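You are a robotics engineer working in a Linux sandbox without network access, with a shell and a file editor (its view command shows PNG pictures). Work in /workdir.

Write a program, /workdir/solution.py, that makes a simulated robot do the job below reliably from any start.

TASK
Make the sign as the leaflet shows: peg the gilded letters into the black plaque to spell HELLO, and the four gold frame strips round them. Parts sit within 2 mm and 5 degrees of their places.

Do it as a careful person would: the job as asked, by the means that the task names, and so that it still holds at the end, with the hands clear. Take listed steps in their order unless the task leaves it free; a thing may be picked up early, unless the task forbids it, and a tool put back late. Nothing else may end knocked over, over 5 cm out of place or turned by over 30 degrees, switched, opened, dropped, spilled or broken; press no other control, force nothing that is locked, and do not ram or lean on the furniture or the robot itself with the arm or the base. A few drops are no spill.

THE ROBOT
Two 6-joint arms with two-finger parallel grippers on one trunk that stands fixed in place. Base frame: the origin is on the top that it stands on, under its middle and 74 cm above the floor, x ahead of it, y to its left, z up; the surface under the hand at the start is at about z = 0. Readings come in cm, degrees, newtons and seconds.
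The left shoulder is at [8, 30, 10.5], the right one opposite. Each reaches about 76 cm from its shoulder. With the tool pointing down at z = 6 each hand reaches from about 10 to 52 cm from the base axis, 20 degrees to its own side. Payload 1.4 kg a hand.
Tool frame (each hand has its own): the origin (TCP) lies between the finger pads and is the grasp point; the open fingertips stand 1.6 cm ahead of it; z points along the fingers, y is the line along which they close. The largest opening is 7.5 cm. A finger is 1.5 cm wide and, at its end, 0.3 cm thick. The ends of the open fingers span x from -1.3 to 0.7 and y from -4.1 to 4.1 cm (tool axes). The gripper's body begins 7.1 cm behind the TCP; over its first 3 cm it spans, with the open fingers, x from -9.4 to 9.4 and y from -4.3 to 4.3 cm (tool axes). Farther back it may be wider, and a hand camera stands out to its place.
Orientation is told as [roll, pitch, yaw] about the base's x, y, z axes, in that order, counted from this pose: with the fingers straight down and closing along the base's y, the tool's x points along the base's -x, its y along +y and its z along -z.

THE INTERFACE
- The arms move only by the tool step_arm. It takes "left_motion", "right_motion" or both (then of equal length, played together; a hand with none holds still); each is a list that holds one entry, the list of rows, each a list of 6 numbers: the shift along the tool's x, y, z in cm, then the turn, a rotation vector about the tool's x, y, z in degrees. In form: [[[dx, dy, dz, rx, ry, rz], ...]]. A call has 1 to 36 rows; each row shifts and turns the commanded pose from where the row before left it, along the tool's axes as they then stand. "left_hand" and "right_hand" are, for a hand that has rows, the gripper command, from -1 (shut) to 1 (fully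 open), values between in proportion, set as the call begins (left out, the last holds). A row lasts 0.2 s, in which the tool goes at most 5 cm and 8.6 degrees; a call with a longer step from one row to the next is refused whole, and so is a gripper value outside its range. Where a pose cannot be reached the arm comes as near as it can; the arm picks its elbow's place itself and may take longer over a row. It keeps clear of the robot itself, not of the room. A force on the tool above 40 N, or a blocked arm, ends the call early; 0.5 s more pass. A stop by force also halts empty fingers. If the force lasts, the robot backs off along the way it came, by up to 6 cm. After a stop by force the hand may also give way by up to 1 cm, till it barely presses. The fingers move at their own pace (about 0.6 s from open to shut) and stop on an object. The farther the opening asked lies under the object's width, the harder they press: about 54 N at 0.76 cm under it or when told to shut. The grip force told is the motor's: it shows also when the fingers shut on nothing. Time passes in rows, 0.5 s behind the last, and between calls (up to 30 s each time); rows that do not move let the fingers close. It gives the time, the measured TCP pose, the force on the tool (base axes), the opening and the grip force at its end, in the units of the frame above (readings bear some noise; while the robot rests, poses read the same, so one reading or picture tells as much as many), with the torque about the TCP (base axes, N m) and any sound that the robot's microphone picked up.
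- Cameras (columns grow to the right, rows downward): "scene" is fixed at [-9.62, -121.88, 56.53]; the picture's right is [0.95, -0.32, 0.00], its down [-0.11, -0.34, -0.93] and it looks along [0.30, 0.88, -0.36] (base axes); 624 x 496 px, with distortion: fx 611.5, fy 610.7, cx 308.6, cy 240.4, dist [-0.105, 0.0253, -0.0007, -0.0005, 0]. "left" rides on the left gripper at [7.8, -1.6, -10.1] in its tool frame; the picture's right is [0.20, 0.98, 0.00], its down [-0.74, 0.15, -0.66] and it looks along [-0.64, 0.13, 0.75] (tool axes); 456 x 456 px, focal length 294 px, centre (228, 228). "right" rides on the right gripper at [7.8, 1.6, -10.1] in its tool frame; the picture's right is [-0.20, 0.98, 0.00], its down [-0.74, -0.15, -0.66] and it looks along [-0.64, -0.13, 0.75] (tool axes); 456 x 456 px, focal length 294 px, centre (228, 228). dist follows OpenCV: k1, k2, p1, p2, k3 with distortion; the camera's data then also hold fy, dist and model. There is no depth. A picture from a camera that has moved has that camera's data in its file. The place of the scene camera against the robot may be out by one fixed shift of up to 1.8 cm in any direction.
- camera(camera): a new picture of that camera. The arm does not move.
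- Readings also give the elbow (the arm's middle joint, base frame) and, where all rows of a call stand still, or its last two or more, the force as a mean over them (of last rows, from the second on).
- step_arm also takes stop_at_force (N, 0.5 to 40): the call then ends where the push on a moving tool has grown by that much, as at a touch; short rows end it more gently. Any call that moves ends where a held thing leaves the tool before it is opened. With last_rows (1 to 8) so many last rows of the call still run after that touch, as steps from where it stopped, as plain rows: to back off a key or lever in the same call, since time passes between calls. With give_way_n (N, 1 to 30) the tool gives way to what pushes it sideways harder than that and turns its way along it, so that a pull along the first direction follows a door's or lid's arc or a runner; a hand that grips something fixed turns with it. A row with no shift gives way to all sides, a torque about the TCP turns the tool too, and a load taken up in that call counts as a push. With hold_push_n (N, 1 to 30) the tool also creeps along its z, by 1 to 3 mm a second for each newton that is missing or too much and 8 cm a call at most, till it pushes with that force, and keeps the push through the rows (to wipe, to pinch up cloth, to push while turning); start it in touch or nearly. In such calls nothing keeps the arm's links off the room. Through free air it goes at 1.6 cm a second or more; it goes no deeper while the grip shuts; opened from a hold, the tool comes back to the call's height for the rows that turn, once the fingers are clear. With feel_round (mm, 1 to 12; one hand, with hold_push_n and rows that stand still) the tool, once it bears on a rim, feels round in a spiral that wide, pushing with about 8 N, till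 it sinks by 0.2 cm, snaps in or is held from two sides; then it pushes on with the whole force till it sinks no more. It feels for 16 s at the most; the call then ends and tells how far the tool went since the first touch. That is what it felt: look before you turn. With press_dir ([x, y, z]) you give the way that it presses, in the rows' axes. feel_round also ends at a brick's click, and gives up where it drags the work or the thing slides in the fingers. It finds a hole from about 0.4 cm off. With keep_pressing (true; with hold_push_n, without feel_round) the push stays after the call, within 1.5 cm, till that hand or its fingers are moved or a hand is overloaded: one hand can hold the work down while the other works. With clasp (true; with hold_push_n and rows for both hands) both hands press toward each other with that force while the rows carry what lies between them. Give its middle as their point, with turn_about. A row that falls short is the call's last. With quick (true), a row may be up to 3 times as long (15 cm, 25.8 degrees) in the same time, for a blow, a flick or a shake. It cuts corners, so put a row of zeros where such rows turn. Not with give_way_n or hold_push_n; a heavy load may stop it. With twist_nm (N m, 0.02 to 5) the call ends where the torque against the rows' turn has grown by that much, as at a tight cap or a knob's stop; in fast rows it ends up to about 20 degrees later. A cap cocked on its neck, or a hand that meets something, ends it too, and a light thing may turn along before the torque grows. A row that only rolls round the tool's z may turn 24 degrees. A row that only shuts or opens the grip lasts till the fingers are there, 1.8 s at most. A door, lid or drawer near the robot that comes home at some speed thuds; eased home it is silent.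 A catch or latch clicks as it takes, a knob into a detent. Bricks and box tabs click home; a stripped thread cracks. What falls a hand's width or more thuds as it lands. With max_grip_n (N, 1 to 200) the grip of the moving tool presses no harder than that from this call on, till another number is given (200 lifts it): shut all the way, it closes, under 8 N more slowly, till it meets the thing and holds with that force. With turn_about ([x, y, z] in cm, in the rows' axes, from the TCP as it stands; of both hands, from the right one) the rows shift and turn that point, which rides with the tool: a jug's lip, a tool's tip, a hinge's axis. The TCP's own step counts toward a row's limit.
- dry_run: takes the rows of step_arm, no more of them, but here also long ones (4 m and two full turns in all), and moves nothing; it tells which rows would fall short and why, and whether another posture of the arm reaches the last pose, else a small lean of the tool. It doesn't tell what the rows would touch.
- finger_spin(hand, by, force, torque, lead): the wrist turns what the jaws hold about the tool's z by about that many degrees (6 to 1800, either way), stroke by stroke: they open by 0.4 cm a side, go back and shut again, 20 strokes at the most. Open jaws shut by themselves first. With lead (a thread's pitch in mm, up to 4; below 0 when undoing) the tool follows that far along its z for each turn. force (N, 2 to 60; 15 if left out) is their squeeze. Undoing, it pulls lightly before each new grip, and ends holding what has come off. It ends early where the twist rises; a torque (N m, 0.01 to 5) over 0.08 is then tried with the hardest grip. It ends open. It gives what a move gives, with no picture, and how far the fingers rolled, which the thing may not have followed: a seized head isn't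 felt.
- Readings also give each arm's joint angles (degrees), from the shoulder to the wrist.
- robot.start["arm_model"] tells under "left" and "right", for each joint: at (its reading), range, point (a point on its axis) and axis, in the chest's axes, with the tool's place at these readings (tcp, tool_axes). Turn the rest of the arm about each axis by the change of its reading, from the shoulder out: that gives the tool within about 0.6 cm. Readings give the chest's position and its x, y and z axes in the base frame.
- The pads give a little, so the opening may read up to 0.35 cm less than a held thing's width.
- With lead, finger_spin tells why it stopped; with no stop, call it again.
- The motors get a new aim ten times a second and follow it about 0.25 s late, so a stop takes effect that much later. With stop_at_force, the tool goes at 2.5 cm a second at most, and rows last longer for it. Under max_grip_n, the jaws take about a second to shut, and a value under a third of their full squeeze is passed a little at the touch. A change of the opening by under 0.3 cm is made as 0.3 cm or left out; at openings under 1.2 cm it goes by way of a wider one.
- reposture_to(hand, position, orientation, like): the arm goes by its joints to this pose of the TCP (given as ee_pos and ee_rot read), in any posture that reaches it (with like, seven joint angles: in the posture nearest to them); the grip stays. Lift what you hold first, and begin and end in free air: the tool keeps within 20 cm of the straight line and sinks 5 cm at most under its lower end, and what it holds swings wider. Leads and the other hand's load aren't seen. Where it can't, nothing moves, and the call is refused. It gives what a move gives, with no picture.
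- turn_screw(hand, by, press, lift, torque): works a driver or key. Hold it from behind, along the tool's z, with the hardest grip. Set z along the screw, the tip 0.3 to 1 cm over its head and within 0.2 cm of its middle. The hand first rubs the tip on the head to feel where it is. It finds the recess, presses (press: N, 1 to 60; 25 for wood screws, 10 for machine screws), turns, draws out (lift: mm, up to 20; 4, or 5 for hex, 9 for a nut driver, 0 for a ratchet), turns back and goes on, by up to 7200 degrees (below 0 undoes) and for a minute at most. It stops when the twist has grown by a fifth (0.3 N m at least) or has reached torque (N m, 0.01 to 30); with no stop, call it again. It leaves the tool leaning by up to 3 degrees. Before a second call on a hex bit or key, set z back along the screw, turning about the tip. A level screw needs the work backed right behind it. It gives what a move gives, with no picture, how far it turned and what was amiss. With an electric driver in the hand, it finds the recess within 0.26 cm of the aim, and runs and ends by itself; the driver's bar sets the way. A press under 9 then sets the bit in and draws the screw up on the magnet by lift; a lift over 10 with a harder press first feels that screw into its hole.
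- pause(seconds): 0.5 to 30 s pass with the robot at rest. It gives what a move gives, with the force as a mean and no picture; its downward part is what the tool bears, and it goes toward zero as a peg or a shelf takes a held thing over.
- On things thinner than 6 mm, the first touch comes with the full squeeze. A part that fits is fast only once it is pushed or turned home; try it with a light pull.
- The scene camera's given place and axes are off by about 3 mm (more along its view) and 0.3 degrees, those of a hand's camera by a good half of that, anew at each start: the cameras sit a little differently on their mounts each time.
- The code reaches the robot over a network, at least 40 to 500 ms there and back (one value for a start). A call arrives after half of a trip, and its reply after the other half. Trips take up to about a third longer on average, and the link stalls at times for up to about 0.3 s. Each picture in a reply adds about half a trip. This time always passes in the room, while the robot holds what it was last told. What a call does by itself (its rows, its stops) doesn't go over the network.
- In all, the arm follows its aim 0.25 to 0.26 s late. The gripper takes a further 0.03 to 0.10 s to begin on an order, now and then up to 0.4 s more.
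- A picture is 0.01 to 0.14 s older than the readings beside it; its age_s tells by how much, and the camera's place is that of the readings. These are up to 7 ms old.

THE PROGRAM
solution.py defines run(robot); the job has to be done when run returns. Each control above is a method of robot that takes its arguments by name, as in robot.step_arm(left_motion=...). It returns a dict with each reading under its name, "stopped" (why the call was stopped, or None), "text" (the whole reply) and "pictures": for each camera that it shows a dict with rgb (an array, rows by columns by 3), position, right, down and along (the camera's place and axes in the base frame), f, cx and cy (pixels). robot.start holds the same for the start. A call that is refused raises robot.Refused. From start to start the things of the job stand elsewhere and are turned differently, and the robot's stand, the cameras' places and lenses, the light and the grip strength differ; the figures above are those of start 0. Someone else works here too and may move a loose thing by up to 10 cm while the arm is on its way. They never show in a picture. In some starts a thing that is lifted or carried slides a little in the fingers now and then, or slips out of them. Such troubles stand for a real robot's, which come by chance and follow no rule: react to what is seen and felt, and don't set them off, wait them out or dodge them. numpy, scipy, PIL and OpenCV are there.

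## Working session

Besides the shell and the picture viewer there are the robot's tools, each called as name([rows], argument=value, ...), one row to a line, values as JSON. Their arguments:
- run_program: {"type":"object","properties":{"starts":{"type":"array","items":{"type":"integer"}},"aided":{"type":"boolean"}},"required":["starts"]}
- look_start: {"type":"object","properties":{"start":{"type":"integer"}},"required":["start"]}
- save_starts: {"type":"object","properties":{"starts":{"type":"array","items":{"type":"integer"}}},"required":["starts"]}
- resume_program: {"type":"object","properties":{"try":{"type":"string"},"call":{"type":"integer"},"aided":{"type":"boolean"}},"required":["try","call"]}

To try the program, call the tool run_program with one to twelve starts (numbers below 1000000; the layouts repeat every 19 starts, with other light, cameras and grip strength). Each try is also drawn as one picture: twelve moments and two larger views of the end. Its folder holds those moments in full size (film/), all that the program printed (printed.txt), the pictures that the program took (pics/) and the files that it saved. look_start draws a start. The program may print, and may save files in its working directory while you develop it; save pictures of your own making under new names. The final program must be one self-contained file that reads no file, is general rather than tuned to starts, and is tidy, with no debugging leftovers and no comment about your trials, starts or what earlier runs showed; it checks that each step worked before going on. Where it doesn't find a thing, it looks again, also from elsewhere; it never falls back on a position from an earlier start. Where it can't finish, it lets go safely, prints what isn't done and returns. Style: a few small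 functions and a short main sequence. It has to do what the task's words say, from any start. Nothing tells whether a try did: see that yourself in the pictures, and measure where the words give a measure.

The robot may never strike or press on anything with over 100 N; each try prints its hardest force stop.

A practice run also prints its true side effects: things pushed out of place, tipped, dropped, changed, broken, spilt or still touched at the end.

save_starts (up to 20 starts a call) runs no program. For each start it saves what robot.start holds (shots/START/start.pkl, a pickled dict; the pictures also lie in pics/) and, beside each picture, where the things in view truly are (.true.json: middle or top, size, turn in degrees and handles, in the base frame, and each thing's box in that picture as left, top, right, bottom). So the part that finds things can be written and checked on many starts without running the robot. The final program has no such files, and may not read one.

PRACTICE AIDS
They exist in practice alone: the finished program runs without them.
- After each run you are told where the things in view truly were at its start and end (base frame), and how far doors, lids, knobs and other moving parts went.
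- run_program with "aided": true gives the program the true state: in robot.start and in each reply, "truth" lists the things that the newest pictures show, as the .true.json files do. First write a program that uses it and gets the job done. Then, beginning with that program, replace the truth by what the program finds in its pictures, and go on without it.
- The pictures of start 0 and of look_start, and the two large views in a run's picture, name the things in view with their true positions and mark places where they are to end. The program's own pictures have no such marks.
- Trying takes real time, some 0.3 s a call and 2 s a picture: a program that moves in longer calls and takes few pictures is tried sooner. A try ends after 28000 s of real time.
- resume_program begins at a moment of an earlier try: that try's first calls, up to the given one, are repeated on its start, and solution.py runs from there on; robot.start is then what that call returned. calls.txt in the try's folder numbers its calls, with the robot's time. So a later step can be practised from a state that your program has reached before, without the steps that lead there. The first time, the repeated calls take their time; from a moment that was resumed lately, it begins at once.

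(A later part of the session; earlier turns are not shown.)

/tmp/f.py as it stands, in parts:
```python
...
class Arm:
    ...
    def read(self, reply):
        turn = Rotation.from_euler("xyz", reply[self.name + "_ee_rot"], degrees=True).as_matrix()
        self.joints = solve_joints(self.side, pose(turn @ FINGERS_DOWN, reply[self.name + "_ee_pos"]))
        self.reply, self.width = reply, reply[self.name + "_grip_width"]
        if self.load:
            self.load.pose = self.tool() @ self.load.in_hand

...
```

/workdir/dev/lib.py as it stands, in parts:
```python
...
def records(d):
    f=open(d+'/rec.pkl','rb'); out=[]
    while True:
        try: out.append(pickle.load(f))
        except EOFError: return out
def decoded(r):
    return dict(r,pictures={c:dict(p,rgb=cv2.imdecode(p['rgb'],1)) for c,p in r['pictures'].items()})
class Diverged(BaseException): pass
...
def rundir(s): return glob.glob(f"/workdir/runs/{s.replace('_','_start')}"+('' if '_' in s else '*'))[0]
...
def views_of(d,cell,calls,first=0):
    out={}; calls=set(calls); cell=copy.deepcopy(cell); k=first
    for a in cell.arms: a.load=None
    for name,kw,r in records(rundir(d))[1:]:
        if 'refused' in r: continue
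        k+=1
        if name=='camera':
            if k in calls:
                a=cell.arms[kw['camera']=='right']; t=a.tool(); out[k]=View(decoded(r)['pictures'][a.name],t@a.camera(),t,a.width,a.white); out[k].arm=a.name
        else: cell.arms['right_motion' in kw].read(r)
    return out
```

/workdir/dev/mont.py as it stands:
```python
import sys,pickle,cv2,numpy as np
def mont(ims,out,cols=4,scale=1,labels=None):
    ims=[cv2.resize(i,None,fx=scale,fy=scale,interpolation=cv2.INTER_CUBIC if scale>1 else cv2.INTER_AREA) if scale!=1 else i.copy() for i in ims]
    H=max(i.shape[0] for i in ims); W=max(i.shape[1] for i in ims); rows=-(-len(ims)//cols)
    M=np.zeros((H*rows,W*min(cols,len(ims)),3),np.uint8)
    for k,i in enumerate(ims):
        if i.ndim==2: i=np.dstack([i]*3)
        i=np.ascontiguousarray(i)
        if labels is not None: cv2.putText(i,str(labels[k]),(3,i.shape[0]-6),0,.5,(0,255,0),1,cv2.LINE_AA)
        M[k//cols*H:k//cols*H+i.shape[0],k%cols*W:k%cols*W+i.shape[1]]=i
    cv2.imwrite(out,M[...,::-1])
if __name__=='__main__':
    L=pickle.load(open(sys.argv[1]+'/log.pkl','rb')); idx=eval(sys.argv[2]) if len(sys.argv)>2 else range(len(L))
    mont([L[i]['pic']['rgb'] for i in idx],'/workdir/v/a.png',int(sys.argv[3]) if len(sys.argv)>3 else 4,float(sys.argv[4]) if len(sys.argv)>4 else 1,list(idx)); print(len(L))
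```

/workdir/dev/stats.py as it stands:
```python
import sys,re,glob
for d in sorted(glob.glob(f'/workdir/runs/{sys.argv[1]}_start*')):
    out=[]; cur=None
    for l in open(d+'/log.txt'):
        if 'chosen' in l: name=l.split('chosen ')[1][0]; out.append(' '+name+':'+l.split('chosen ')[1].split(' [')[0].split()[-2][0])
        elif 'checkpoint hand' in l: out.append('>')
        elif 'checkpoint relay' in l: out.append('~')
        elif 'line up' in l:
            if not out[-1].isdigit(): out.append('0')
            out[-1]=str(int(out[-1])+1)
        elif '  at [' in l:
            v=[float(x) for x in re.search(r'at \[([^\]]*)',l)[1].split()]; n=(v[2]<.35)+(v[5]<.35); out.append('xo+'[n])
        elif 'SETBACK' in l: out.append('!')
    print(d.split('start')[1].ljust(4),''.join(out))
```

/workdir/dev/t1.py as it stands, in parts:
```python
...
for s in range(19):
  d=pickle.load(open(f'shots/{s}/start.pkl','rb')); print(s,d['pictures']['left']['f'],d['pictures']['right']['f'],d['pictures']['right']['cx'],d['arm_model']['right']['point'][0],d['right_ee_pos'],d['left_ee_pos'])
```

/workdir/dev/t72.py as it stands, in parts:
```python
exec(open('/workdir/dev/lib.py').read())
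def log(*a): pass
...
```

run_program(starts=[88,89,90,91,92,93,94,95,96,97,98,99])

```text
start 88: the program ran to its end; ended at 1093 s after 609 calls; force stops 0; side effects: none; picture: runs/028_start88/film.png
truly, at the start (base frame, cm): gilded letter middle [32.0, -31.5, 2.2], turned -158.0 degrees; gilded letter middle [22.7, 25.2, 1.7], turned -120.0 degrees; gilded letter middle [25.8, 42.8, 1.8], turned -51.0 degrees; gilded letter middle [17.5, 12.9, 1.8], turned -13.0 degrees; gilded letter middle [30.7, 24.0, 2.4], turned -90.0 degrees; long frame strip middle [40.7, 0.0, 2.4], turned -90.0 degrees; long frame strip middle [45.5, 0.0, 2.4], turned 90.0 degrees; short frame strip middle [47.9, -35.6, 1.7], turned -109.0 degrees; short frame strip middle [40.5, -30.4, 1.7], turned 101.0 degrees; sign project board middle [35.7, 0.0, 1.1], turned -90.0 degrees; black sign plaque middle [30.1, 0.0, 1.8], turned -90.0 degrees; sign leaflet middle [62.7, -4.3, 13.3], turned -92.0 degrees
truly, at the end (base frame, cm): gilded letter middle [30.1, 9.6, 2.7], turned -90.0 degrees; gilded letter middle [30.2, 4.8, 2.7], turned -90.0 degrees; gilded letter middle [30.1, -4.8, 2.7], turned -90.0 degrees; gilded letter middle [30.1, 0.0, 2.7], turned -90.0 degrees; gilded letter middle [30.2, -9.6, 2.7], turned -90.0 degrees; long frame strip middle [25.1, 0.0, 2.7], turned -90.0 degrees; long frame strip middle [35.1, 0.0, 2.7], turned 90.0 degrees; short frame strip middle [30.2, -14.4, 2.7], turned 0.0 degrees; short frame strip middle [30.1, 14.4, 2.7], turned 180.0 degrees
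The sign is made.

start 89: the program ran to its end; ended at 1178 s after 562 calls; force stops 0; side effects: none; picture: runs/028_start89/film.png
truly, at the start (base frame, cm): gilded letter middle [38.4, -23.8, 2.2], turned -170.0 degrees; gilded letter middle [27.7, 48.1, 1.5], turned -44.0 degrees; gilded letter middle [51.8, 40.3, 1.1], turned 9.0 degrees; gilded letter middle [40.1, 52.5, 1.8], turned -58.0 degrees; gilded letter middle [20.3, 42.1, 1.1], turned -164.0 degrees; long frame strip middle [40.7, 10.0, 2.4], turned -90.0 degrees; long frame strip middle [51.0, 9.1, 1.1], turned 87.0 degrees; short frame strip middle [45.3, -17.4, 2.4], turned 119.0 degrees; short frame strip middle [28.4, -23.3, 2.2], turned -51.0 degrees; masking tape middle [64.7, -57.0, 1.3], turned 110.0 degrees; sign project board middle [35.7, 10.0, 1.1], turned -90.0 degrees; black sign plaque middle [30.1, 10.0, 1.8], turned -90.0 degrees; sign leaflet middle [62.6, 8.8, 13.3], turned -88.0 degrees
truly, at the end (base frame, cm): gilded letter middle [30.1, 19.6, 2.7], turned -90.0 degrees; gilded letter middle [30.1, 14.8, 2.7], turned -89.0 degrees; gilded letter middle [30.0, 10.1, 2.7], turned -90.0 degrees; gilded letter middle [30.1, 5.2, 2.7], turned -90.0 degrees; gilded letter middle [30.1, 0.5, 2.7], turned 90.0 degrees; long frame strip middle [25.1, 10.0, 2.7], turned -90.0 degrees; long frame strip middle [35.1, 10.0, 2.7], turned 90.0 degrees; short frame strip middle [30.0, -4.4, 2.7], turned 0.0 degrees; short frame strip middle [30.0, 24.4, 2.7], turned -180.0 degrees
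442 Setback: the short strip is not where it was
The sign is made.

start 90: the program ran to its end; ended at 958 s after 547 calls; force stops 0; side effects: none; picture: runs/028_start90/film.png
truly, at the start (base frame, cm): gilded letter middle [20.5, -17.6, 1.1], turned 3.0 degrees; gilded letter middle [27.3, 42.8, 1.6], turned 162.0 degrees; gilded letter middle [40.2, 45.2, 1.1], turned 98.0 degrees; gilded letter middle [45.9, 28.3, 2.3], turned -81.0 degrees; gilded letter middle [20.3, 2.2, 1.1], turned 165.0 degrees; long frame strip middle [40.7, 5.0, 2.4], turned -90.0 degrees; long frame strip middle [46.9, 2.0, 2.1], turned 79.0 degrees; short frame strip middle [48.4, -25.1, 1.6], turned -56.0 degrees; short frame strip middle [36.7, -26.0, 2.2], turned -95.0 degrees; sign project board middle [35.7, 5.0, 1.1], turned -90.0 degrees; black sign plaque middle [30.1, 5.0, 1.8], turned -90.0 degrees; sign leaflet middle [62.6, 6.9, 13.3], turned -89.0 degrees; masking tape middle [64.7, -62.0, 1.3], turned 110.0 degrees
truly, at the end (base frame, cm): gilded letter middle [30.1, 14.7, 2.7], turned 90.0 degrees; gilded letter middle [30.1, 9.8, 2.7], turned -91.0 degrees; gilded letter middle [30.1, 0.2, 2.7], turned -89.0 degrees; gilded letter middle [30.1, 5.1, 2.7], turned -90.0 degrees; gilded letter middle [30.1, -4.6, 2.7], turned 90.0 degrees; long frame strip middle [25.1, 5.0, 2.7], turned -90.0 degrees; long frame strip middle [35.1, 5.0, 2.7], turned 90.0 degrees; short frame strip middle [30.1, -9.4, 2.7], turned 0.0 degrees; short frame strip middle [30.1, 19.4, 2.7], turned -180.0 degrees
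The sign is made.

start 91: the program ran to its end; ended at 1122 s after 601 calls; force stops 0; side effects: none; picture: runs/028_start91/film.png
truly, at the start (base frame, cm): gilded letter middle [22.0, -17.1, 1.6], turned 85.0 degrees; gilded letter middle [22.3, 34.4, 1.5], turned 175.0 degrees; gilded letter middle [36.9, 44.0, 1.7], turned 9.0 degrees; gilded letter middle [30.6, 43.8, 1.8], turned 90.0 degrees; gilded letter middle [20.3, 12.0, 1.1], turned -10.0 degrees; long frame strip middle [40.7, 5.0, 2.4], turned -90.0 degrees; long frame strip middle [45.5, 5.0, 2.4], turned 90.0 degrees; short frame strip middle [29.3, -26.0, 2.2], turned -21.0 degrees; short frame strip middle [48.9, -25.8, 1.7], turned -152.0 degrees; sign project board middle [35.7, 5.0, 1.1], turned -90.0 degrees; black sign plaque middle [30.1, 5.0, 1.8], turned -90.0 degrees; sign leaflet middle [60.8, 9.4, 13.3], turned -89.0 degrees; masking tape middle [64.7, -62.0, 1.3], turned 110.0 degrees
truly, at the end (base frame, cm): gilded letter middle [30.1, 14.5, 2.7], turned 90.0 degrees; gilded letter middle [30.1, 9.7, 2.7], turned -90.0 degrees; gilded letter middle [30.2, 4.9, 2.7], turned -89.0 degrees; gilded letter middle [30.1, 0.1, 2.7], turned -90.0 degrees; gilded letter middle [30.1, -4.7, 2.7], turned -89.0 degrees; long frame strip middle [25.1, 5.0, 2.7], turned -90.0 degrees; long frame strip middle [35.1, 4.9, 2.7], turned 90.0 degrees; short frame strip middle [30.1, -9.4, 2.7], turned 0.0 degrees; short frame strip middle [30.1, 19.4, 2.7], turned -180.0 degrees
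433 Setback: it is not clear how the short strip sits in the fingers
523 Setback: the short strip is not where it was
The sign is made.

start 92: the program ran to its end; ended at 979 s after 532 calls; force stops 0; side effects: none; picture: runs/028_start92/film.png
truly, at the start (base frame, cm): gilded letter middle [45.3, -27.3, 1.5], turned -173.0 degrees; gilded letter middle [39.4, 32.9, 2.3], turned -171.0 degrees; gilded letter middle [26.3, 39.9, 1.1], turned 14.0 degrees; gilded letter middle [14.6, 17.7, 1.1], turned 68.0 degrees; gilded letter middle [14.6, 2.0, 1.1], turned 40.0 degrees; long frame strip middle [37.3, -2.7, 2.4], turned 92.0 degrees; long frame strip middle [40.5, 0.0, 2.4], turned 90.0 degrees; short frame strip middle [29.3, -18.2, 2.2], turned 0.0 degrees; short frame strip middle [25.6, -32.6, 2.2], turned 13.0 degrees; sign project board middle [30.7, 0.0, 1.1], turned -90.0 degrees; sign leaflet middle [55.5, 2.1, 13.3], turned -91.0 degrees; black sign plaque middle [25.1, 0.0, 1.8], turned -90.0 degrees; masking tape middle [59.7, -67.0, 1.3], turned 110.0 degrees; thread spool middle [60.7, 67.0, 2.2], turned 90.0 degrees
truly, at the end (base frame, cm): gilded letter middle [25.2, 9.6, 2.7], turned -91.0 degrees; gilded letter middle [25.1, 4.8, 2.7], turned -90.0 degrees; gilded letter middle [25.1, 0.0, 2.7], turned -90.0 degrees; gilded letter middle [25.1, -4.8, 2.7], turned -90.0 degrees; gilded letter middle [25.1, -9.6, 2.7], turned 90.0 degrees; long frame strip middle [30.1, 0.0, 2.7], turned 90.0 degrees; long frame strip middle [20.1, 0.0, 2.7], turned -90.0 degrees; short frame strip middle [25.0, -14.4, 2.7], turned 0.0 degrees; short frame strip middle [25.2, 14.4, 2.7], turned -180.0 degrees
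The sign is made.

start 93: the program ran to its end; ended at 1094 s after 555 calls; force stops 0; side effects: none; picture: runs/028_start93/film.png
truly, at the start (base frame, cm): gilded letter middle [40.6, -33.1, 1.1], turned -132.0 degrees; gilded letter middle [46.3, 31.7, 2.3], turned 73.0 degrees; gilded letter middle [32.6, 24.5, 2.2], turned -118.0 degrees; gilded letter middle [19.5, 16.4, 1.1], turned 50.0 degrees; gilded letter middle [25.3, 43.4, 1.1], turned -103.0 degrees; long frame strip middle [40.7, 5.0, 2.4], turned -90.0 degrees; long frame strip middle [45.5, 5.0, 2.4], turned 90.0 degrees; short frame strip middle [30.7, -26.0, 2.2], turned -76.0 degrees; short frame strip middle [39.5, -19.2, 2.4], turned 19.0 degrees; sign project board middle [35.7, 5.0, 1.1], turned -90.0 degrees; black sign plaque middle [30.1, 5.0, 1.8], turned -90.0 degrees; sign leaflet middle [62.7, 3.1, 13.3], turned -91.0 degrees; masking tape middle [64.7, -62.0, 1.3], turned 110.0 degrees
truly, at the end (base frame, cm): gilded letter middle [30.1, 14.6, 2.7], turned -90.0 degrees; gilded letter middle [30.1, 9.8, 2.7], turned -91.0 degrees; gilded letter middle [30.1, 5.0, 2.7], turned -90.0 degrees; gilded letter middle [30.1, 0.2, 2.7], turned -90.0 degrees; gilded letter middle [30.1, -4.6, 2.7], turned 90.0 degrees; long frame strip middle [25.1, 5.0, 2.7], turned -90.0 degrees; long frame strip middle [35.1, 5.0, 2.7], turned 90.0 degrees; short frame strip middle [30.1, 19.4, 2.7], turned -180.0 degrees; short frame strip middle [30.0, -9.4, 2.7], turned 0.0 degrees
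The sign is made.

start 94: the program ran to its end; ended at 1205 s after 608 calls; force stops 0; side effects: none; picture: runs/028_start94/film.png
truly, at the start (base frame, cm): gilded letter middle [37.7, -46.3, 1.7], turned 154.0 degrees; gilded letter middle [45.5, 15.7, 1.6], turned 33.0 degrees; gilded letter middle [13.6, 14.8, 1.1], turned 110.0 degrees; gilded letter middle [39.6, 25.3, 1.9], turned -24.0 degrees; long frame strip middle [36.9, -10.0, 2.4], turned -94.0 degrees; long frame strip middle [40.5, -10.0, 2.4], turned 90.0 degrees; short frame strip middle [43.6, -34.3, 1.7], turned 9.0 degrees; short frame strip middle [27.5, -44.5, 2.2], turned 169.0 degrees; sign leaflet middle [57.1, -9.7, 13.3], turned -89.0 degrees; sign project board middle [30.7, -10.0, 1.1], turned -90.0 degrees; black sign plaque middle [25.1, -10.0, 1.8], turned -90.0 degrees; thread spool middle [60.7, 57.0, 2.2], turned 90.0 degrees
truly, at the end (base frame, cm): gilded letter middle [25.2, -0.5, 2.7], turned -90.0 degrees; gilded letter middle [25.2, -5.3, 2.7], turned -89.0 degrees; gilded letter middle [25.2, -14.9, 2.7], turned -90.0 degrees; gilded letter middle [25.2, -10.1, 2.7], turned -90.0 degrees; gilded letter middle [25.2, -19.7, 2.7], turned -90.0 degrees; long frame strip middle [20.1, -10.1, 2.7], turned -90.0 degrees; long frame strip middle [30.2, -10.0, 2.7], turned 90.0 degrees; short frame strip middle [25.1, -24.5, 2.7], turned 0.0 degrees; short frame strip middle [25.2, 4.3, 2.7], turned -180.0 degrees; black sign plaque middle [25.2, -10.1, 1.8], turned -90.0 degrees
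405 Setback: the pegs of the O do not find their holes
The sign is made.

start 95: the program ran to its end; ended at 1103 s after 570 calls; force stops 0; side effects: none; picture: runs/028_start95/film.png
truly, at the start (base frame, cm): gilded letter middle [26.0, -36.7, 2.2], turned 0.0 degrees; gilded letter middle [19.7, 13.6, 1.2], turned 35.0 degrees; gilded letter middle [17.7, 28.0, 1.1], turned -165.0 degrees; gilded letter middle [47.0, 34.0, 0.8], turned 21.0 degrees; gilded letter middle [38.5, 15.5, 2.4], turned -23.0 degrees; long frame strip middle [40.7, -5.0, 2.4], turned -90.0 degrees; long frame strip middle [45.3, -7.5, 2.4], turned -83.0 degrees; short frame strip middle [40.6, -44.7, 1.1], turned 166.0 degrees; short frame strip middle [37.0, -29.4, 2.3], turned -147.0 degrees; black sign plaque middle [30.1, -5.0, 1.8], turned -90.0 degrees; sign leaflet middle [62.3, -9.8, 13.3], turned -87.0 degrees; sign project board middle [35.7, -5.0, 1.1], turned -90.0 degrees; thread spool middle [65.7, 62.0, 2.2], turned 90.0 degrees
truly, at the end (base frame, cm): gilded letter middle [30.1, 4.6, 2.7], turned 90.0 degrees; gilded letter middle [30.1, -0.2, 2.7], turned -90.0 degrees; gilded letter middle [30.1, -5.0, 2.7], turned -90.0 degrees; gilded letter middle [30.1, -9.8, 2.7], turned -90.0 degrees; gilded letter middle [30.2, -14.6, 2.7], turned -90.0 degrees; long frame strip middle [25.1, -5.0, 2.7], turned -90.0 degrees; long frame strip middle [35.2, -5.0, 2.7], turned 90.0 degrees; short frame strip middle [30.2, -19.4, 2.7], turned 0.0 degrees; short frame strip middle [30.2, 9.4, 2.7], turned -180.0 degrees
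228 Setback: the L is not where it was
The sign is made.

start 96: the program ran to its end; ended at 997 s after 511 calls; force stops 0; side effects: none; picture: runs/028_start96/film.png
truly, at the start (base frame, cm): gilded letter middle [42.2, -31.3, 1.6], turned 20.0 degrees; gilded letter middle [45.2, 43.7, 1.1], turned -1.0 degrees; gilded letter middle [24.8, 40.4, 1.7], turned 169.0 degrees; gilded letter middle [35.4, 43.6, 1.8], turned 68.0 degrees; gilded letter middle [25.1, 28.0, 2.2], turned -175.0 degrees; long frame strip middle [40.7, 5.0, 2.4], turned -90.0 degrees; long frame strip middle [45.5, 5.0, 2.4], turned 90.0 degrees; short frame strip middle [34.8, -21.1, 2.3], turned 4.0 degrees; short frame strip middle [36.3, -14.2, 2.3], turned -174.0 degrees; sign project board middle [35.7, 5.0, 1.1], turned -90.0 degrees; black sign plaque middle [30.1, 5.0, 1.8], turned -90.0 degrees; sign leaflet middle [61.3, 1.4, 13.3], turned -87.0 degrees; masking tape middle [64.7, -62.0, 1.3], turned 110.0 degrees
truly, at the end (base frame, cm): gilded letter middle [30.1, 14.5, 2.7], turned 90.0 degrees; gilded letter middle [30.1, 9.7, 2.7], turned -90.0 degrees; gilded letter middle [30.1, 4.9, 2.7], turned -90.0 degrees; gilded letter middle [30.1, 0.2, 2.7], turned -90.0 degrees; gilded letter middle [30.1, -4.7, 2.7], turned 90.0 degrees; long frame strip middle [25.0, 5.0, 2.7], turned -90.0 degrees; long frame strip middle [35.1, 5.0, 2.7], turned 90.0 degrees; short frame strip middle [30.0, -9.4, 2.7], turned -1.0 degrees; short frame strip middle [30.1, 19.4, 2.7], turned 180.0 degrees
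The sign is made.

start 97: the program ran to its end; ended at 1145 s after 598 calls; force stops 1, the hardest at 40 N; side effects: none; picture: runs/028_start97/film.png
truly, at the start (base frame, cm): gilded letter middle [24.7, -35.7, 2.2], turned -160.0 degrees; gilded letter middle [46.7, 33.0, 1.1], turned -89.0 degrees; gilded letter middle [53.8, 24.4, 1.1], turned 11.0 degrees; gilded letter middle [20.4, 3.6, 1.1], turned 171.0 degrees; long frame strip middle [40.7, -5.0, 2.4], turned -90.0 degrees; long frame strip middle [45.5, -5.0, 2.4], turned 90.0 degrees; short frame strip middle [40.1, -29.1, 1.7], turned -92.0 degrees; short frame strip middle [39.3, -39.0, 2.2], turned 155.0 degrees; black sign plaque middle [30.1, -5.0, 1.8], turned -90.0 degrees; sign leaflet middle [62.6, -9.8, 13.3], turned -91.0 degrees; sign project board middle [35.7, -5.0, 1.1], turned -90.0 degrees
truly, at the end (base frame, cm): gilded letter middle [30.1, 4.5, 2.7], turned -90.0 degrees; gilded letter middle [30.2, -0.3, 2.7], turned -90.0 degrees; gilded letter middle [30.2, -5.1, 2.7], turned -90.0 degrees; gilded letter middle [30.2, -9.9, 2.7], turned -90.0 degrees; gilded letter middle [30.2, -14.7, 2.7], turned -90.0 degrees; long frame strip middle [25.1, -5.1, 2.7], turned -90.0 degrees; long frame strip middle [35.2, -5.0, 2.7], turned 90.0 degrees; short frame strip middle [30.1, 9.3, 2.7], turned -180.0 degrees; short frame strip middle [30.1, -19.5, 2.7], turned 0.0 degrees
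The sign is made.

start 98: the program ran to its end; ended at 1520 s after 642 calls; force stops 0; side effects: none; picture: runs/028_start98/film.png
truly, at the start (base frame, cm): gilded letter middle [29.4, -38.3, 2.2], turned 124.0 degrees; gilded letter middle [20.3, 24.5, 1.1], turned 165.0 degrees; gilded letter middle [51.7, 20.5, 1.1], turned -80.0 degrees; gilded letter middle [27.8, 34.6, 1.1], turned 101.0 degrees; gilded letter middle [36.3, 35.6, 1.1], turned -151.0 degrees; long frame strip middle [40.7, -5.0, 2.4], turned -90.0 degrees; long frame strip middle [45.5, -5.0, 2.4], turned 90.0 degrees; short frame strip middle [37.2, -43.5, 1.3], turned 136.0 degrees; short frame strip middle [37.6, -23.9, 1.7], turned 161.0 degrees; black sign plaque middle [30.1, -5.0, 1.8], turned -90.0 degrees; sign project board middle [35.7, -5.0, 1.1], turned -90.0 degrees; sign leaflet middle [61.5, -7.7, 13.3], turned -93.0 degrees
truly, at the end (base frame, cm): gilded letter middle [30.1, 4.5, 2.7], turned 90.0 degrees; gilded letter middle [30.1, -0.3, 2.7], turned -90.0 degrees; gilded letter middle [30.1, -9.8, 2.7], turned -91.0 degrees; gilded letter middle [30.1, -5.0, 2.7], turned -90.0 degrees; gilded letter middle [30.1, -14.7, 2.7], turned 90.0 degrees; long frame strip middle [36.8, 0.4, 2.1], turned -90.0 degrees; long frame strip middle [35.1, -5.1, 2.7], turned 90.0 degrees; short frame strip middle [37.2, -43.5, 1.3], turned 136.0 degrees; short frame strip middle [37.6, -23.9, 1.7], turned 161.0 degrees
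354 Setback: the long strip is not where it was
376 Setback: no long strip is in sight and in reach
445 Setback: no long strip is in sight and in reach
514 Setback: no long strip is in sight and in reach
580 Setback: no long strip is in sight and in reach
641 Setback: no long strip is in sight and in reach
Not done: pegging in the long strip, pegging in the short strip, pegging in the short strip, the last check of the sign

start 99: the program ran to its end; ended at 1337 s after 656 calls; force stops 0; side effects: none; picture: runs/028_start99/film.png
truly, at the start (base frame, cm): gilded letter middle [27.9, -27.9, 2.2], turned 122.0 degrees; gilded letter middle [48.0, 38.3, 1.7], turned -128.0 degrees; gilded letter middle [23.4, 40.3, 1.7], turned 38.0 degrees; gilded letter middle [38.4, 45.6, 1.8], turned -67.0 degrees; gilded letter middle [24.7, 28.7, 2.3], turned 79.0 degrees; long frame strip middle [40.7, 5.0, 2.4], turned -90.0 degrees; long frame strip middle [45.5, 5.0, 2.4], turned 90.0 degrees; short frame strip middle [33.2, -19.5, 2.4], turned 37.0 degrees; short frame strip middle [38.1, -27.3, 2.2], turned -160.0 degrees; black sign plaque middle [30.1, 5.0, 1.8], turned -90.0 degrees; sign leaflet middle [62.0, 1.4, 13.3], turned -89.0 degrees; sign project board middle [35.7, 5.0, 1.1], turned -90.0 degrees; masking tape middle [64.7, -62.0, 1.3], turned 110.0 degrees
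truly, at the end (base frame, cm): gilded letter middle [30.1, 14.6, 2.7], turned -90.0 degrees; gilded letter middle [30.1, 9.8, 2.7], turned -90.0 degrees; gilded letter middle [30.1, 5.0, 2.7], turned -91.0 degrees; gilded letter middle [30.1, 0.2, 2.7], turned -90.0 degrees; gilded letter middle [30.0, -4.6, 2.7], turned -90.0 degrees; long frame strip middle [25.1, 5.0, 2.7], turned -90.0 degrees; long frame strip middle [35.1, 5.0, 2.7], turned 90.0 degrees; short frame strip middle [30.0, -9.4, 2.7], turned 0.0 degrees; short frame strip middle [30.1, 19.4, 2.7], turned 180.0 degrees
The sign is made.
```

```bash
cd /workdir && python dev/stats.py 028; awk -F'[][ ]' '$2>=345 && $2<=450' runs/028_start98/log.txt | cut -c1-200; ls -la runs/028_start98 | grep -v cp_; grep -n -B12 -A8 'above\|40' runs/028_start97/log.txt | grep -v 'sign' | grep -i -B8 -A6 'stopped.*\(limit\|above\|over\)' | cut -c1-220 | head -40
```

```text
88    H:r4+ E:l2x+ L:r>2+ L:l>4+ O:l4+ l:l4o+ l:l4o+ s:r>3x+ s:r>2+
89    H:r1x+ E:l1x+ L:l1+ L:l>3+ O:l4+ l:r>2+ l:l2+ s:r! s:r>1+ s:r3+
90    H:l2+ E:l3x+ L:l2+ L:l2+ O:r2x+ l:l3x+ l:l3o+ s:r~ s:l2x+ s:r1x+
91    H:l3xxx3+ E:l2+ L:l1+ L:l>1+ O:r1+ l:l3o+ l:l2+ s:r! s:r>3x+ s:r! s:r>2+
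92    H:r>1+ E:l3+ L:l1+ L:r2+ O:r2+ l:r1+ l:r~ l:r1+ s:r4xx3x+ s:r2+
93    H:r3+ E:l2+ L:l2+ L:r2+ O:l1+ l:l4+ l:l3o+ s:r~ s:l4x+ s:r3x+
94    H:r3+ E:l~ E:r2+ L:l1+ L:l>2x+ O:l4xxx3xxx3xxx!4x+ l:r2x+ l:r1+ s:r3x+ s:r4+
95    H:r1+ E:l1x+ L:l! L:l>3+ L:l>1+ O:r2+ l:r3x+ l:r2+ s:r4x+ s:r>>2+
96    H:r3+ E:l2x+ L:l1+ L:l>2x+ O:l4+ l:l4+ l:l1+ s:l2+ s:r4x+
97    H:r3+ E:l4x+ L:l2+ L:l>2+ O:r4+ l:r4oo l:l2+ s:r>3x+ s:r~ s:r3+
98    H:r3+ E:l1+ L:l1+ L:l3+ O:l4+ l:r2+ l:r!!!!!!
99    H:r4xxx4+ E:l~ E:l1x+ L:l1x+ L:l>2+ O:l4+ l:l4o+ l:l4x+ s:r~ s:l2+ s:r3+
[346 775]   sign [-0.04 -0.09 -0.03  0.23  0.01  0.07] 0.59 35 0.7 [0.6, 0.6, 0.59, 0.58, 0.55] 
[346 775] seated long strip [-0.09 -0.09] 0.52 0.93; [-0.08 -0.07] 0.52 0.93; [0.27 1.29] 0.21 0.78; flip 1.0
[346 775] == checkpoint long strip
[346 775] chosen long strip right 4.5 [  0.     0.     2.05   0.   180.     0.  ] 1.2 part [40.67 -5.34  1.88 -0.89 -0.6  89.61]
[351 784] sight [ 0.04 -0.    0.   -0.    0.    0.25] 0.01 0.0
[354 789] SETBACK the long strip is not where it was 
[376 840] inspect long strip [ 36.9   -0.02   2.05 -68.93 -70.63  67.3 ] 56 [('lo', 52)] 0.63 0.83
[376 840] == checkpoint long strip
[376 840] SETBACK no long strip is in sight and in reach 
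[379 849] == checkpoint long strip
[432 980] inspect long strip [ 36.9   -0.07   2.01 -68.9  -70.51  67.45] 50 [('lo', 47)] 0.6 0.81
[439 1002] inspect short strip [ 37.17 -24.48   1.61 -85.46  14.88 -15.36] 35 [('sh', 30)] 0.43 0.79
[445 1016] inspect short strip [ 37.12 -43.62   1.2   93.68 -31.73 -39.19] 39 [('sh', 31)] 0.53 0.74
[445 1016] SETBACK no long strip is in sight and in reach 
[448 1024] == checkpoint long strip
total 74840
drwxr-xr-x  5 agent agent     4096 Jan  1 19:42 .
drwxr-xr-x 95 agent agent     4096 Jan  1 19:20 ..
-rw-r--r--  1 agent agent    13026 Jan  1  1970 calls.txt
drwxr-xr-x  2 agent agent     4096 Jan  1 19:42 film
-rw-r--r--  1 agent agent  1080162 Jan  1  1970 film.png
-rw-r--r--  1 agent agent    14044 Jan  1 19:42 log.txt
drwxr-xr-x  2 agent agent    20480 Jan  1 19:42 pics
-rw-r--r--  1 agent agent      428 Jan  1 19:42 printed.txt
-rw-r--r--  1 agent agent 75170521 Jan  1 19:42 rec.pkl
drwxr-xr-x  2 agent agent    12288 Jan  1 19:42 snap
-rw-r--r--  1 agent agent    96849 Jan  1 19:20 solution.py
216-[433 828]   at [ 0.03 -0.06 -0.09  0.03 -0.03 -0.16] [ 1.8 -3.1  5.3]
217-[435 835]   stopped: stopped in row 5 (left hand): the force on the tool changed by as much as was asked; the commanded pose now lies on the row's line, as far along as the tool got
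218-[435 835]   pushed [ 0.01 -0.06 -0.06  0.01 -0.07 -0.23] [-1.   1.7  2.9]
222-[444 848] seated long strip [-0.03 -0.03] 0.89 0.86; [-0.03 -0.02] 0.89 0.86; [ 1.3  -0.22] 0.41 0.77; flip 0.8
223-[444 848] == checkpoint short strip
224:[444 848] chosen short strip right 43.7 [-3.7   1.35  0.7  90.   -0.   -0.  ] 1.4 part [ 40.16 -27.9    1.63  70.12  71.32  68.48]
225-[450 864] sight [ 0.01  0.03 -0.01 -0.01  0.16  0.39] 0.76 0.89
226-[452 866] sight [-0.04  0.02 -0.02 -0.02  0.23 -0.17] 0.7 0.88
227:[460 876]   stopped: stopped in row 1 (right hand): the force on the tool passed its limit at 40 N (the readings are from after the stop); the commanded pose is now the measured one
228-[460 876] gripped 1.4 1.29 59.2 [ 0.04 -0.23 -0.49  0.32  0.03 -0.25] [-3.  -0.9 10.6]
229-[463 879]   in hand [-0.01  0.02  0.01  0.   -0.21 -0.6 ] 0.37 0.84
230-[463 879] handover left [  0.     0.     2.05   0.   180.     0.  ] 1.2 [  18.64    8.58   12.88   26.42  -42.13 -156.45] 1.1237904843023976
231-[463 879] == checkpoint hand
232-[465 886]   in hand [ 0.11  0.02  0.    0.02 -0.07 -0.07] 0.53 0.85
233-[469 896] sight [ 0.24  0.   -0.4   0.   -0.34 -0.2 ] 0.73 0.79
```

View /workdir/runs/028_start98/film.png

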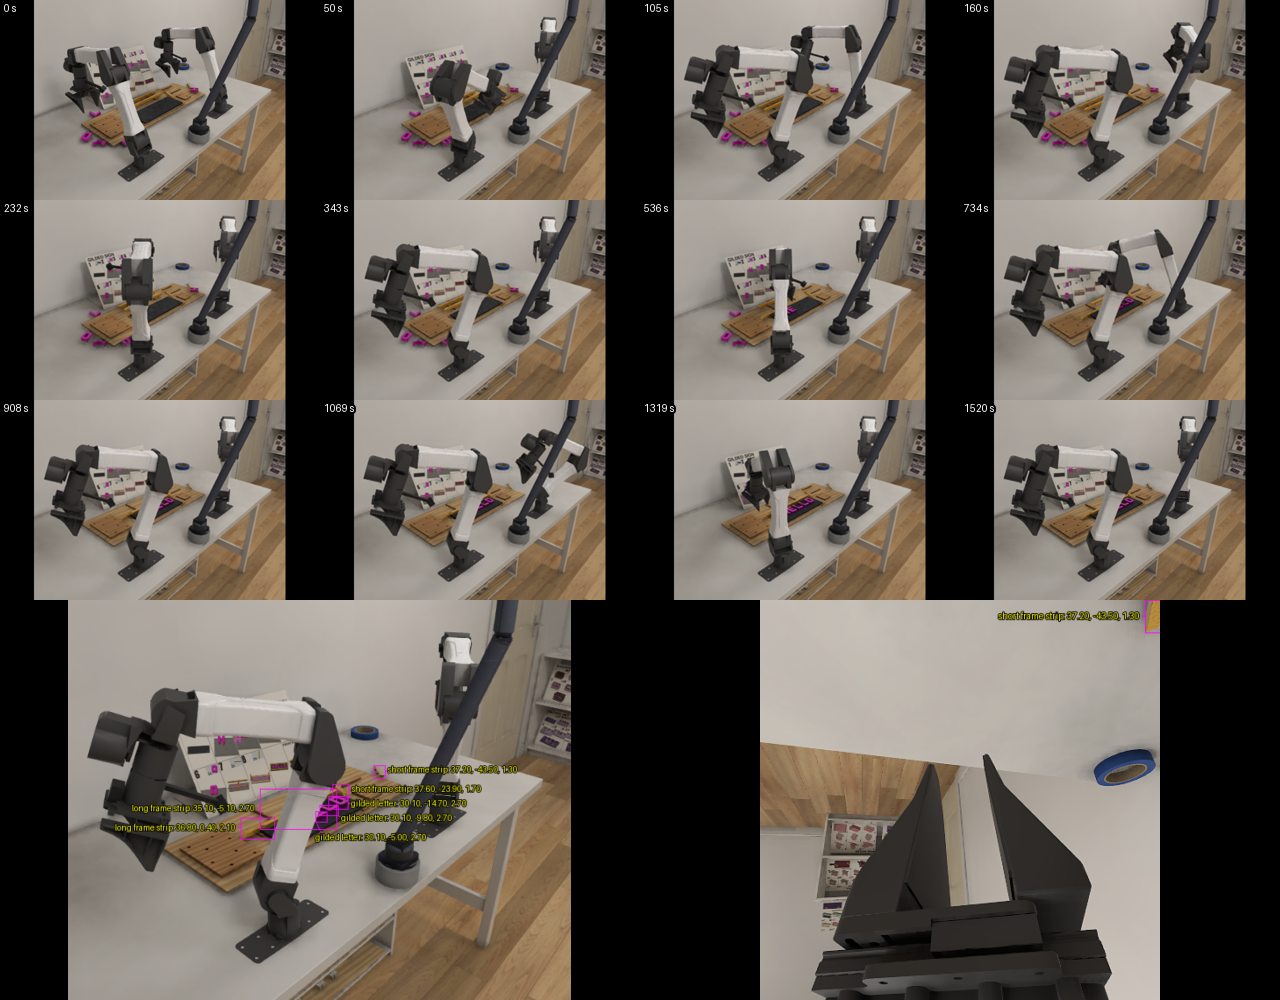

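```bash
cd /workdir && awk -F'[][ ]' '$2>=305 && $2<=346' runs/028_start98/log.txt | cut -c1-170; cat > dev/t73.py <<'E'
exec(open('/workdir/dev/lib.py').read())
R=records(rundir('028_98')); ims=[]; k=0
for name,kw,r in R[1:]:
    if 'refused' in r: continue
    k+=1
    if name=='camera' and k in (344,346,351,370,372,374,376,432):
        im=decoded(r)['pictures'][kw['camera']]['rgb'].copy(); cv2.putText(im,str(k),(5,20),0,.7,(255,255,0),2); ims.append(im)
mont(ims,'/workdir/v/a.png',4)
E
python dev/t73.py
```

```text
[305 698]   sign [ 0.05  0.07  0.03 -0.02  0.17 -0.15] 0.79 32 0.7 [0.8, 0.8, 0.79, 0.78, 0.57] 
[307 703]   sign [-0.04 -0.09 -0.04 -0.33 -0.39 -0.4 ] 0.74 97 0.7 [0.75, 0.74, 0.74, 0.73, 0.61] 
[307 703] seated O [-0.01 -0.03] 0.77 1.00; [-0.   -0.02] 0.77 1.00; [0.77 0.6 ] 0.37 0.84; flip 2.1
[307 703] == checkpoint long strip
[307 703] chosen long strip right 9.3 [  0.35   0.     2.   178.46   0.   -23.49] 1.2 part [ 45.31  -5.44   1.95   0.39  -0.41 -90.28]
[313 722] sight [0.05 0.01 0.   0.05 0.11 0.43] 0.4 0.81
[315 724] sight [-0.14  0.01  0.01  0.01  0.14 -0.14] 0.42 0.78
[317 728] gripped 1.2 1.12 52.2 [ 0.04 -0.08  0.14  0.37 -0.11  0.  ] [5.8 1.5 5.8]
[320 731]   in hand [ 0.   -0.06  0.   -0.01 -0.04 -0.14] 0.32 0.84
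[320 731] == checkpoint peg
[324 740]   sign [-0.1   0.01  0.06 -0.04 -0.15  0.24] 0.67 52 0.3 [0.67, 0.67, 0.65] 
[325 740]   sign [ 0.02 -0.05 -0.04  0.17  0.21 -0.08] 0.57 38 0.7 [0.56, 0.57, 0.57, 0.56, 0.56] 
[326 740]   sign [-0.09  0.    0.08 -0.04 -0.17  0.22] 0.68 52 0 [0.68] 
[326 740]   sign [-0.09  0.    0.08 -0.06 -0.18  0.23] 0.67 52 0.35 [0.67, 0.67, 0.66] 
[326 740]   in hand [-0.09  0.   -0.05 -0.33 -0.25  0.3 ] 0.71 0.84
[328 745]   sign [ 0.    0.04 -0.07  0.07  0.11  0.16] 0.54 33 0.7 [0.54, 0.55, 0.54, 0.54, 0.53] 
[329 745]   sign [-0.07 -0.08  0.04  0.06  0.05  0.07] 0.69 41 0 [0.69] 
[329 745]   sign [-0.07 -0.08  0.04  0.05  0.05  0.05] 0.69 41 0.35 [0.69, 0.69, 0.69] 
[329 745]   in hand [-0.06 -0.02 -0.13  0.15  1.55  0.49] 0.72 0.87
[329 745] line up [ 0.04  0.15 -0.13  0.03 -0.11  0.49] [-0.4 -1.3  0.6]
[331 749]   sign [ 0.01 -0.   -0.08 -0.02  0.11  0.16] 0.55 32 0.7 [0.55, 0.56, 0.55, 0.55, 0.5] 
[332 749]   sign [-0.08 -0.1   0.03  0.02  0.04  0.01] 0.69 40 0 [0.69] 
[332 749]   sign [-0.08 -0.1   0.03  0.02  0.04  0.  ] 0.69 40 0.35 [0.69, 0.69, 0.69] 
[332 749]   in hand [ 0.01 -0.01 -0.01  0.12  0.23  0.07] 0.72 0.87
[332 749] line up [ 0.02  0.09 -0.09  0.02 -0.09  0.02] [-0.2 -0.2  1.7]
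[334 753]   sign [ 0.04 -0.06 -0.13  0.03  0.18  0.05] 0.53 31 0.7 [0.53, 0.53, 0.53, 0.52, 0.49] 
[335 753]   sign [-0.07 -0.09  0.02  0.05  0.03 -0.02] 0.68 31 0 [0.68] 
[335 753]   sign [-0.07 -0.09  0.02  0.05  0.03 -0.02] 0.68 31 0.35 [0.67, 0.68, 0.68] 
[335 753]   in hand [-0.02  0.02 -0.05  0.08  0.04 -0.19] 0.68 0.9
[335 753]   at [ 0.04  0.11 -0.05  0.04 -0.07  0.27] [-2.3 -1.   7. ]
[337 761]   stopped: stopped in row 5 (right hand): the force on the tool changed by as much as was asked; the commanded pose now lies on the row's line, as far along as 
[337 761]   pushed [ 0.13  0.23 -0.    0.12 -0.03  0.18] [-2.  -0.4  5.9]
[342 767]   sign [-0.01  0.06 -0.01  0.22  0.14  0.22] 0.57 45 0.7 [0.57, 0.57, 0.57, 0.57, 0.57] 
[344 771]   sign [-0.09  0.01 -0.02  0.16  0.05  0.41] 0.63 11 0.7 [0.61, 0.63, 0.63, 0.64, 0.55] 
[346 775]   sign [-0.04 -0.09 -0.03  0.23  0.01  0.07] 0.59 35 0.7 [0.6, 0.6, 0.59, 0.58, 0.55] 
[346 775] seated long strip [-0.09 -0.09] 0.52 0.93; [-0.08 -0.07] 0.52 0.93; [0.27 1.29] 0.21 0.78; flip 1.0
[346 775] == checkpoint long strip
[346 775] chosen long strip right 4.5 [  0.     0.     2.05   0.   180.     0.  ] 1.2 part [40.67 -5.34  1.88 -0.89 -0.6  89.61]
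```

View /workdir/v/a.png

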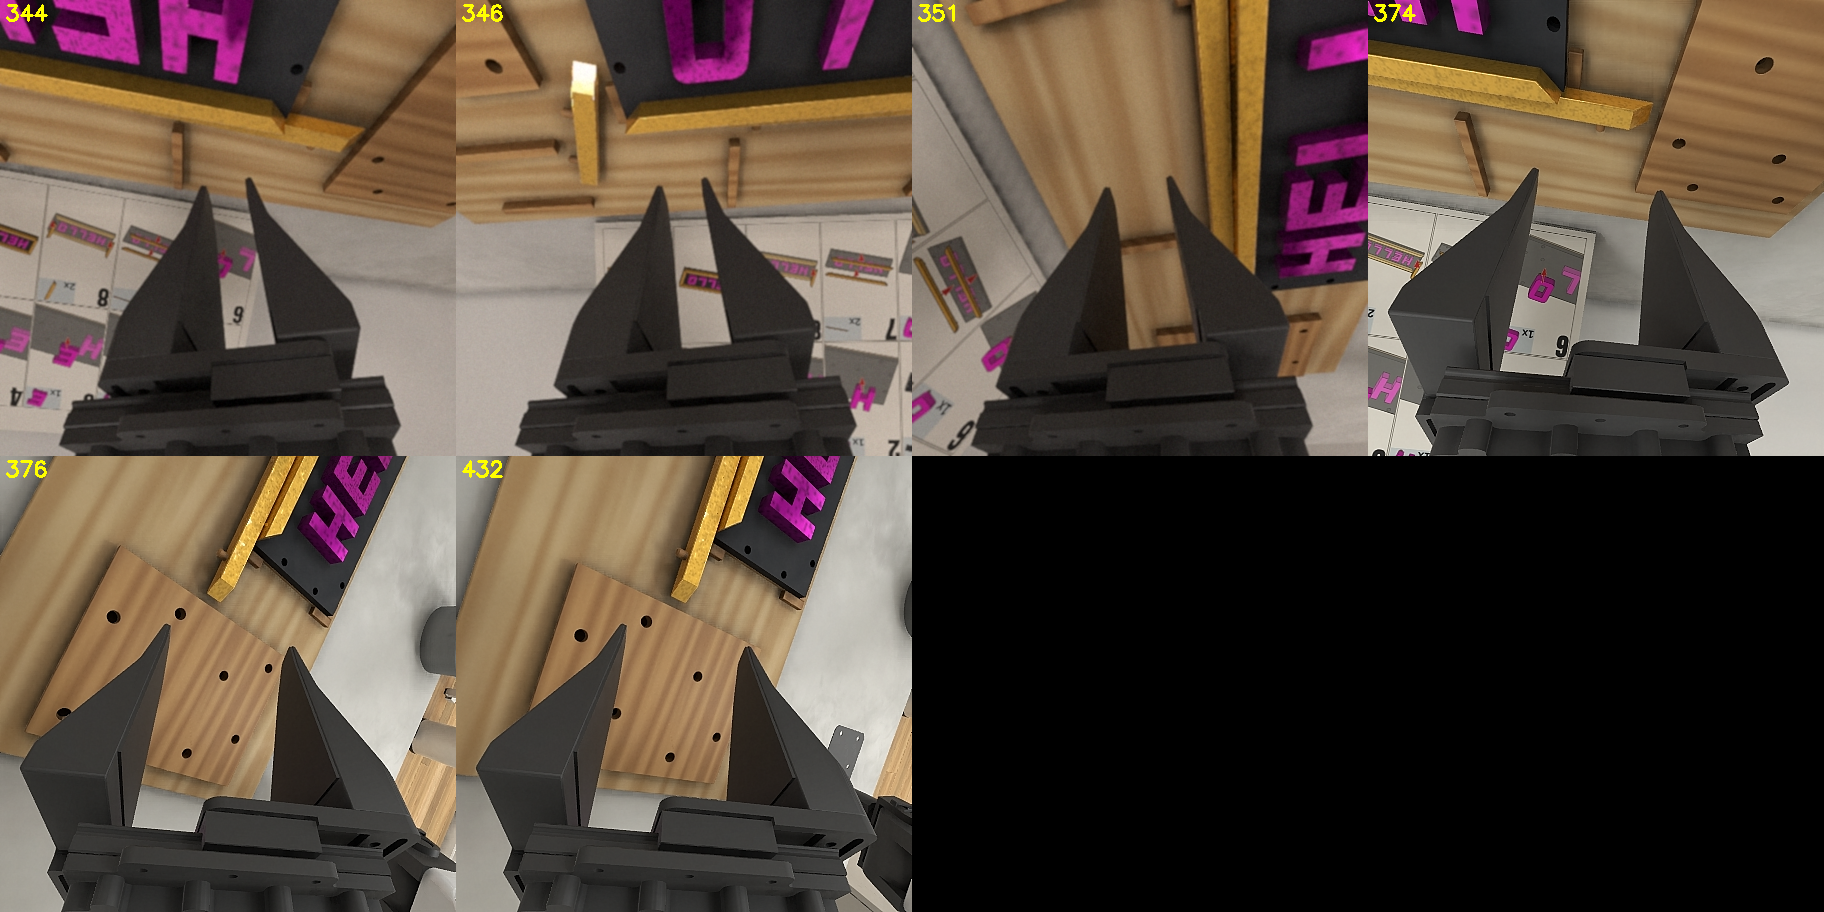

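```bash
cd /workdir && cat > dev/t73.py <<'E'
exec(open('/workdir/dev/lib.py').read())
ims=[]
for tag,ks in (('028_98',(307,313,315,320,324)),('028_97',(450,452,463))):
    R=records(rundir(tag)); k=0
    for name,kw,r in R[1:]:
        if 'refused' in r: continue
        k+=1
        if name=='camera' and k in ks:
            im=decoded(r)['pictures'][kw['camera']]['rgb'].copy(); cv2.putText(im,f'{tag} {k}',(5,20),0,.7,(255,255,0),2); ims.append(im)
        if tag=='028_97' and 450<k<463 and name!='camera': print(k,{a:b for a,b in kw.items() if 'motion' not in a},len(kw['right_motion'][0]),r['right_ee_pos'],r['right_ee_rot'],r['right_force'],r['right_grip_width'],r['stopped'])
mont(ims,'/workdir/v/a.png',4)
E
python dev/t73.py; awk -F'[][ ]' '$2>=360 && $2<=420' runs/028_start94/log.txt | grep -v 'sign\|in hand' | cut -c1-170
```

```text
451 {} 4 [40.58, -32.55, 4.98] [-5.1, 0.7, -92.3] [0.0, -1.7, 1.8] 2.81 None
453 {'stop_at_force': 18} 5 [40.31, -32.6, 3.38] [-5.2, 0.7, -92.6] [0.6, -2.4, 18.7] 2.81 None
454 {} 2 [40.18, -32.59, 3.22] [-5.9, 0.9, -92.5] [-0.7, -3.3, 25.3] 2.81 None
455 {} 2 [40.08, -32.51, 2.93] [-6.3, 0.9, -92.5] [1.1, -5.1, 29.0] 2.81 None
456 {} 2 [40.08, -32.5, 2.91] [-5.7, 0.8, -92.5] [0.5, -5.7, 28.7] 2.81 None
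457 {} 2 [40.13, -32.55, 2.88] [-6.4, 0.9, -92.5] [-0.2, -5.8, 29.7] 2.81 None
458 {} 2 [40.12, -32.54, 2.84] [-6.0, 0.8, -92.4] [-0.8, -6.1, 32.7] 2.81 None
459 {} 2 [40.15, -32.52, 2.83] [-6.1, 0.8, -92.4] [-1.6, -5.7, 31.6] 2.85 None
460 {'right_hand': -1.0} 1 [40.24, -32.55, 3.29] [-5.6, 0.7, -92.2] [-3.0, -0.9, 10.6] 1.29 stopped in row 1 (right hand): the force on the tool passed its limit at 40 N (the readings are from after the stop); the commanded pose is now the measured one
461 {} 4 [40.23, -32.39, 5.63] [-6.5, 0.8, -92.0] [0.5, -0.6, -1.8] 1.29 None
462 {} 4 [40.43, -32.64, 9.11] [-5.6, 0.7, -92.3] [-0.1, 1.0, -2.2] 1.29 None
[362 744] == checkpoint peg
[367 753] line up [ 0.05  0.09 -0.03  0.02  0.07 -0.04] [ 0.6 -0.2  1.3]
[369 755] line up [-0.14  0.   -0.27 -0.14  0.01 -0.26] [ 1.7 -3.8  2.1]
[371 758] line up [ 0.    0.12  0.21 -0.01  0.11  0.21] [ 0.5 -1.5  1.8]
[373 760] line up [-0.03  0.11  0.06 -0.01  0.11  0.03] [-0.4  0.5  2.4]
[374 762]   stopped: stopped in row 4 (left hand): the force on the tool changed by as much as was asked; the commanded pose now lies on the row's line, as far along as t
[374 762]   at [0.17 0.09 0.89 0.17 0.09 0.9 ] [-2.2  7.3 -1.7]
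[375 779]   felt: ['the left tool went since the first touch: [0.04, -0.04, -0.02]']
[375 779]   at [0.24 0.2  0.67 0.18 0.17 0.73] [ 0.6 -2.8 10.6]
[376 796]   felt: ['the left tool went since the first touch: [0.01, -0.06, -0.02]']
[376 796]   at [0.34 0.18 0.71 0.29 0.15 0.74] [ 1.  -3.9  9.3]
[382 801] line up [-0.28 -0.32 -0.27 -0.28 -0.32 -0.26] [ 2.  -3.4  7.3]
[384 804] line up [-0.01 -0.12 -0.18 -0.01 -0.13 -0.18] [-0.6  1.3  0.9]
[386 806] line up [ 0.08 -0.04 -0.09  0.08 -0.04 -0.1 ] [ 0.2 -0.8  2.4]
[387 808]   stopped: stopped in row 5 (left hand): the force on the tool changed by as much as was asked; the commanded pose now lies on the row's line, as far along as t
[387 808]   at [ 0.26 -0.01  0.88  0.26 -0.01  0.9 ] [-4.   7.2 -2. ]
[388 826]   felt: ['the left tool went since the first touch: [0.06, -0.04, 0.01]']
[388 826]   at [ 0.45 -0.04  0.68  0.38 -0.08  0.79] [ 1.  -1.9 10.7]
[389 842]   felt: ['the left tool went since the first touch: [0.04, -0.09, -0.04]']
[389 842]   at [ 0.61 -0.02  0.72  0.51 -0.08  0.77] [-1.6  2.3  5.4]
[395 848] line up [-0.17 -0.17  0.05 -0.15 -0.16  0.04] [ 0.1 -0.2  2.1]
[397 850] line up [-0.12 -0.28 -0.23 -0.09 -0.26 -0.2 ] [ 0.4 -3.1  1.8]
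[399 852] line up [ 0.04 -0.09  0.    0.03 -0.09 -0.01] [-0.1 -0.7  1.8]
[400 855]   stopped: stopped in row 5 (left hand): the force on the tool changed by as much as was asked; the commanded pose now lies on the row's line, as far along as t
[400 855]   at [ 0.22 -0.07  0.86  0.19 -0.09  0.86] [-4.1  7.2 -0.9]
[401 872]   felt: ['the left tool went since the first touch: [0.05, -0.03, -0.01]']
[401 872]   at [ 0.32 -0.06  0.63  0.27 -0.1   0.71] [ 1.5 -2.8 11.4]
[402 889]   felt: ['the left tool went since the first touch: [0.01, -0.07, -0.02]']
[402 889]   at [ 0.42 -0.07  0.64  0.35 -0.11  0.68] [ 0.7 -2.7 12. ]
[405 891] SETBACK the pegs of the O do not find their holes 
[409 895] == checkpoint O
[409 895] == checkpoint peg
[414 900] line up [ 0.12 -0.06  0.22  0.1  -0.07  0.23] [-0.7  0.   1.2]
[416 903] line up [-0.26 -0.17 -0.26 -0.26 -0.17 -0.27] [ 1.1 -1.9  4.6]
[418 906] line up [ 0.21 -0.02  0.15  0.21 -0.02  0.17] [0.  0.1 1.8]
[420 908] line up [ 0.02 -0.01 -0.01  0.01 -0.01 -0.03] [-1.1  0.7  2.2]
```

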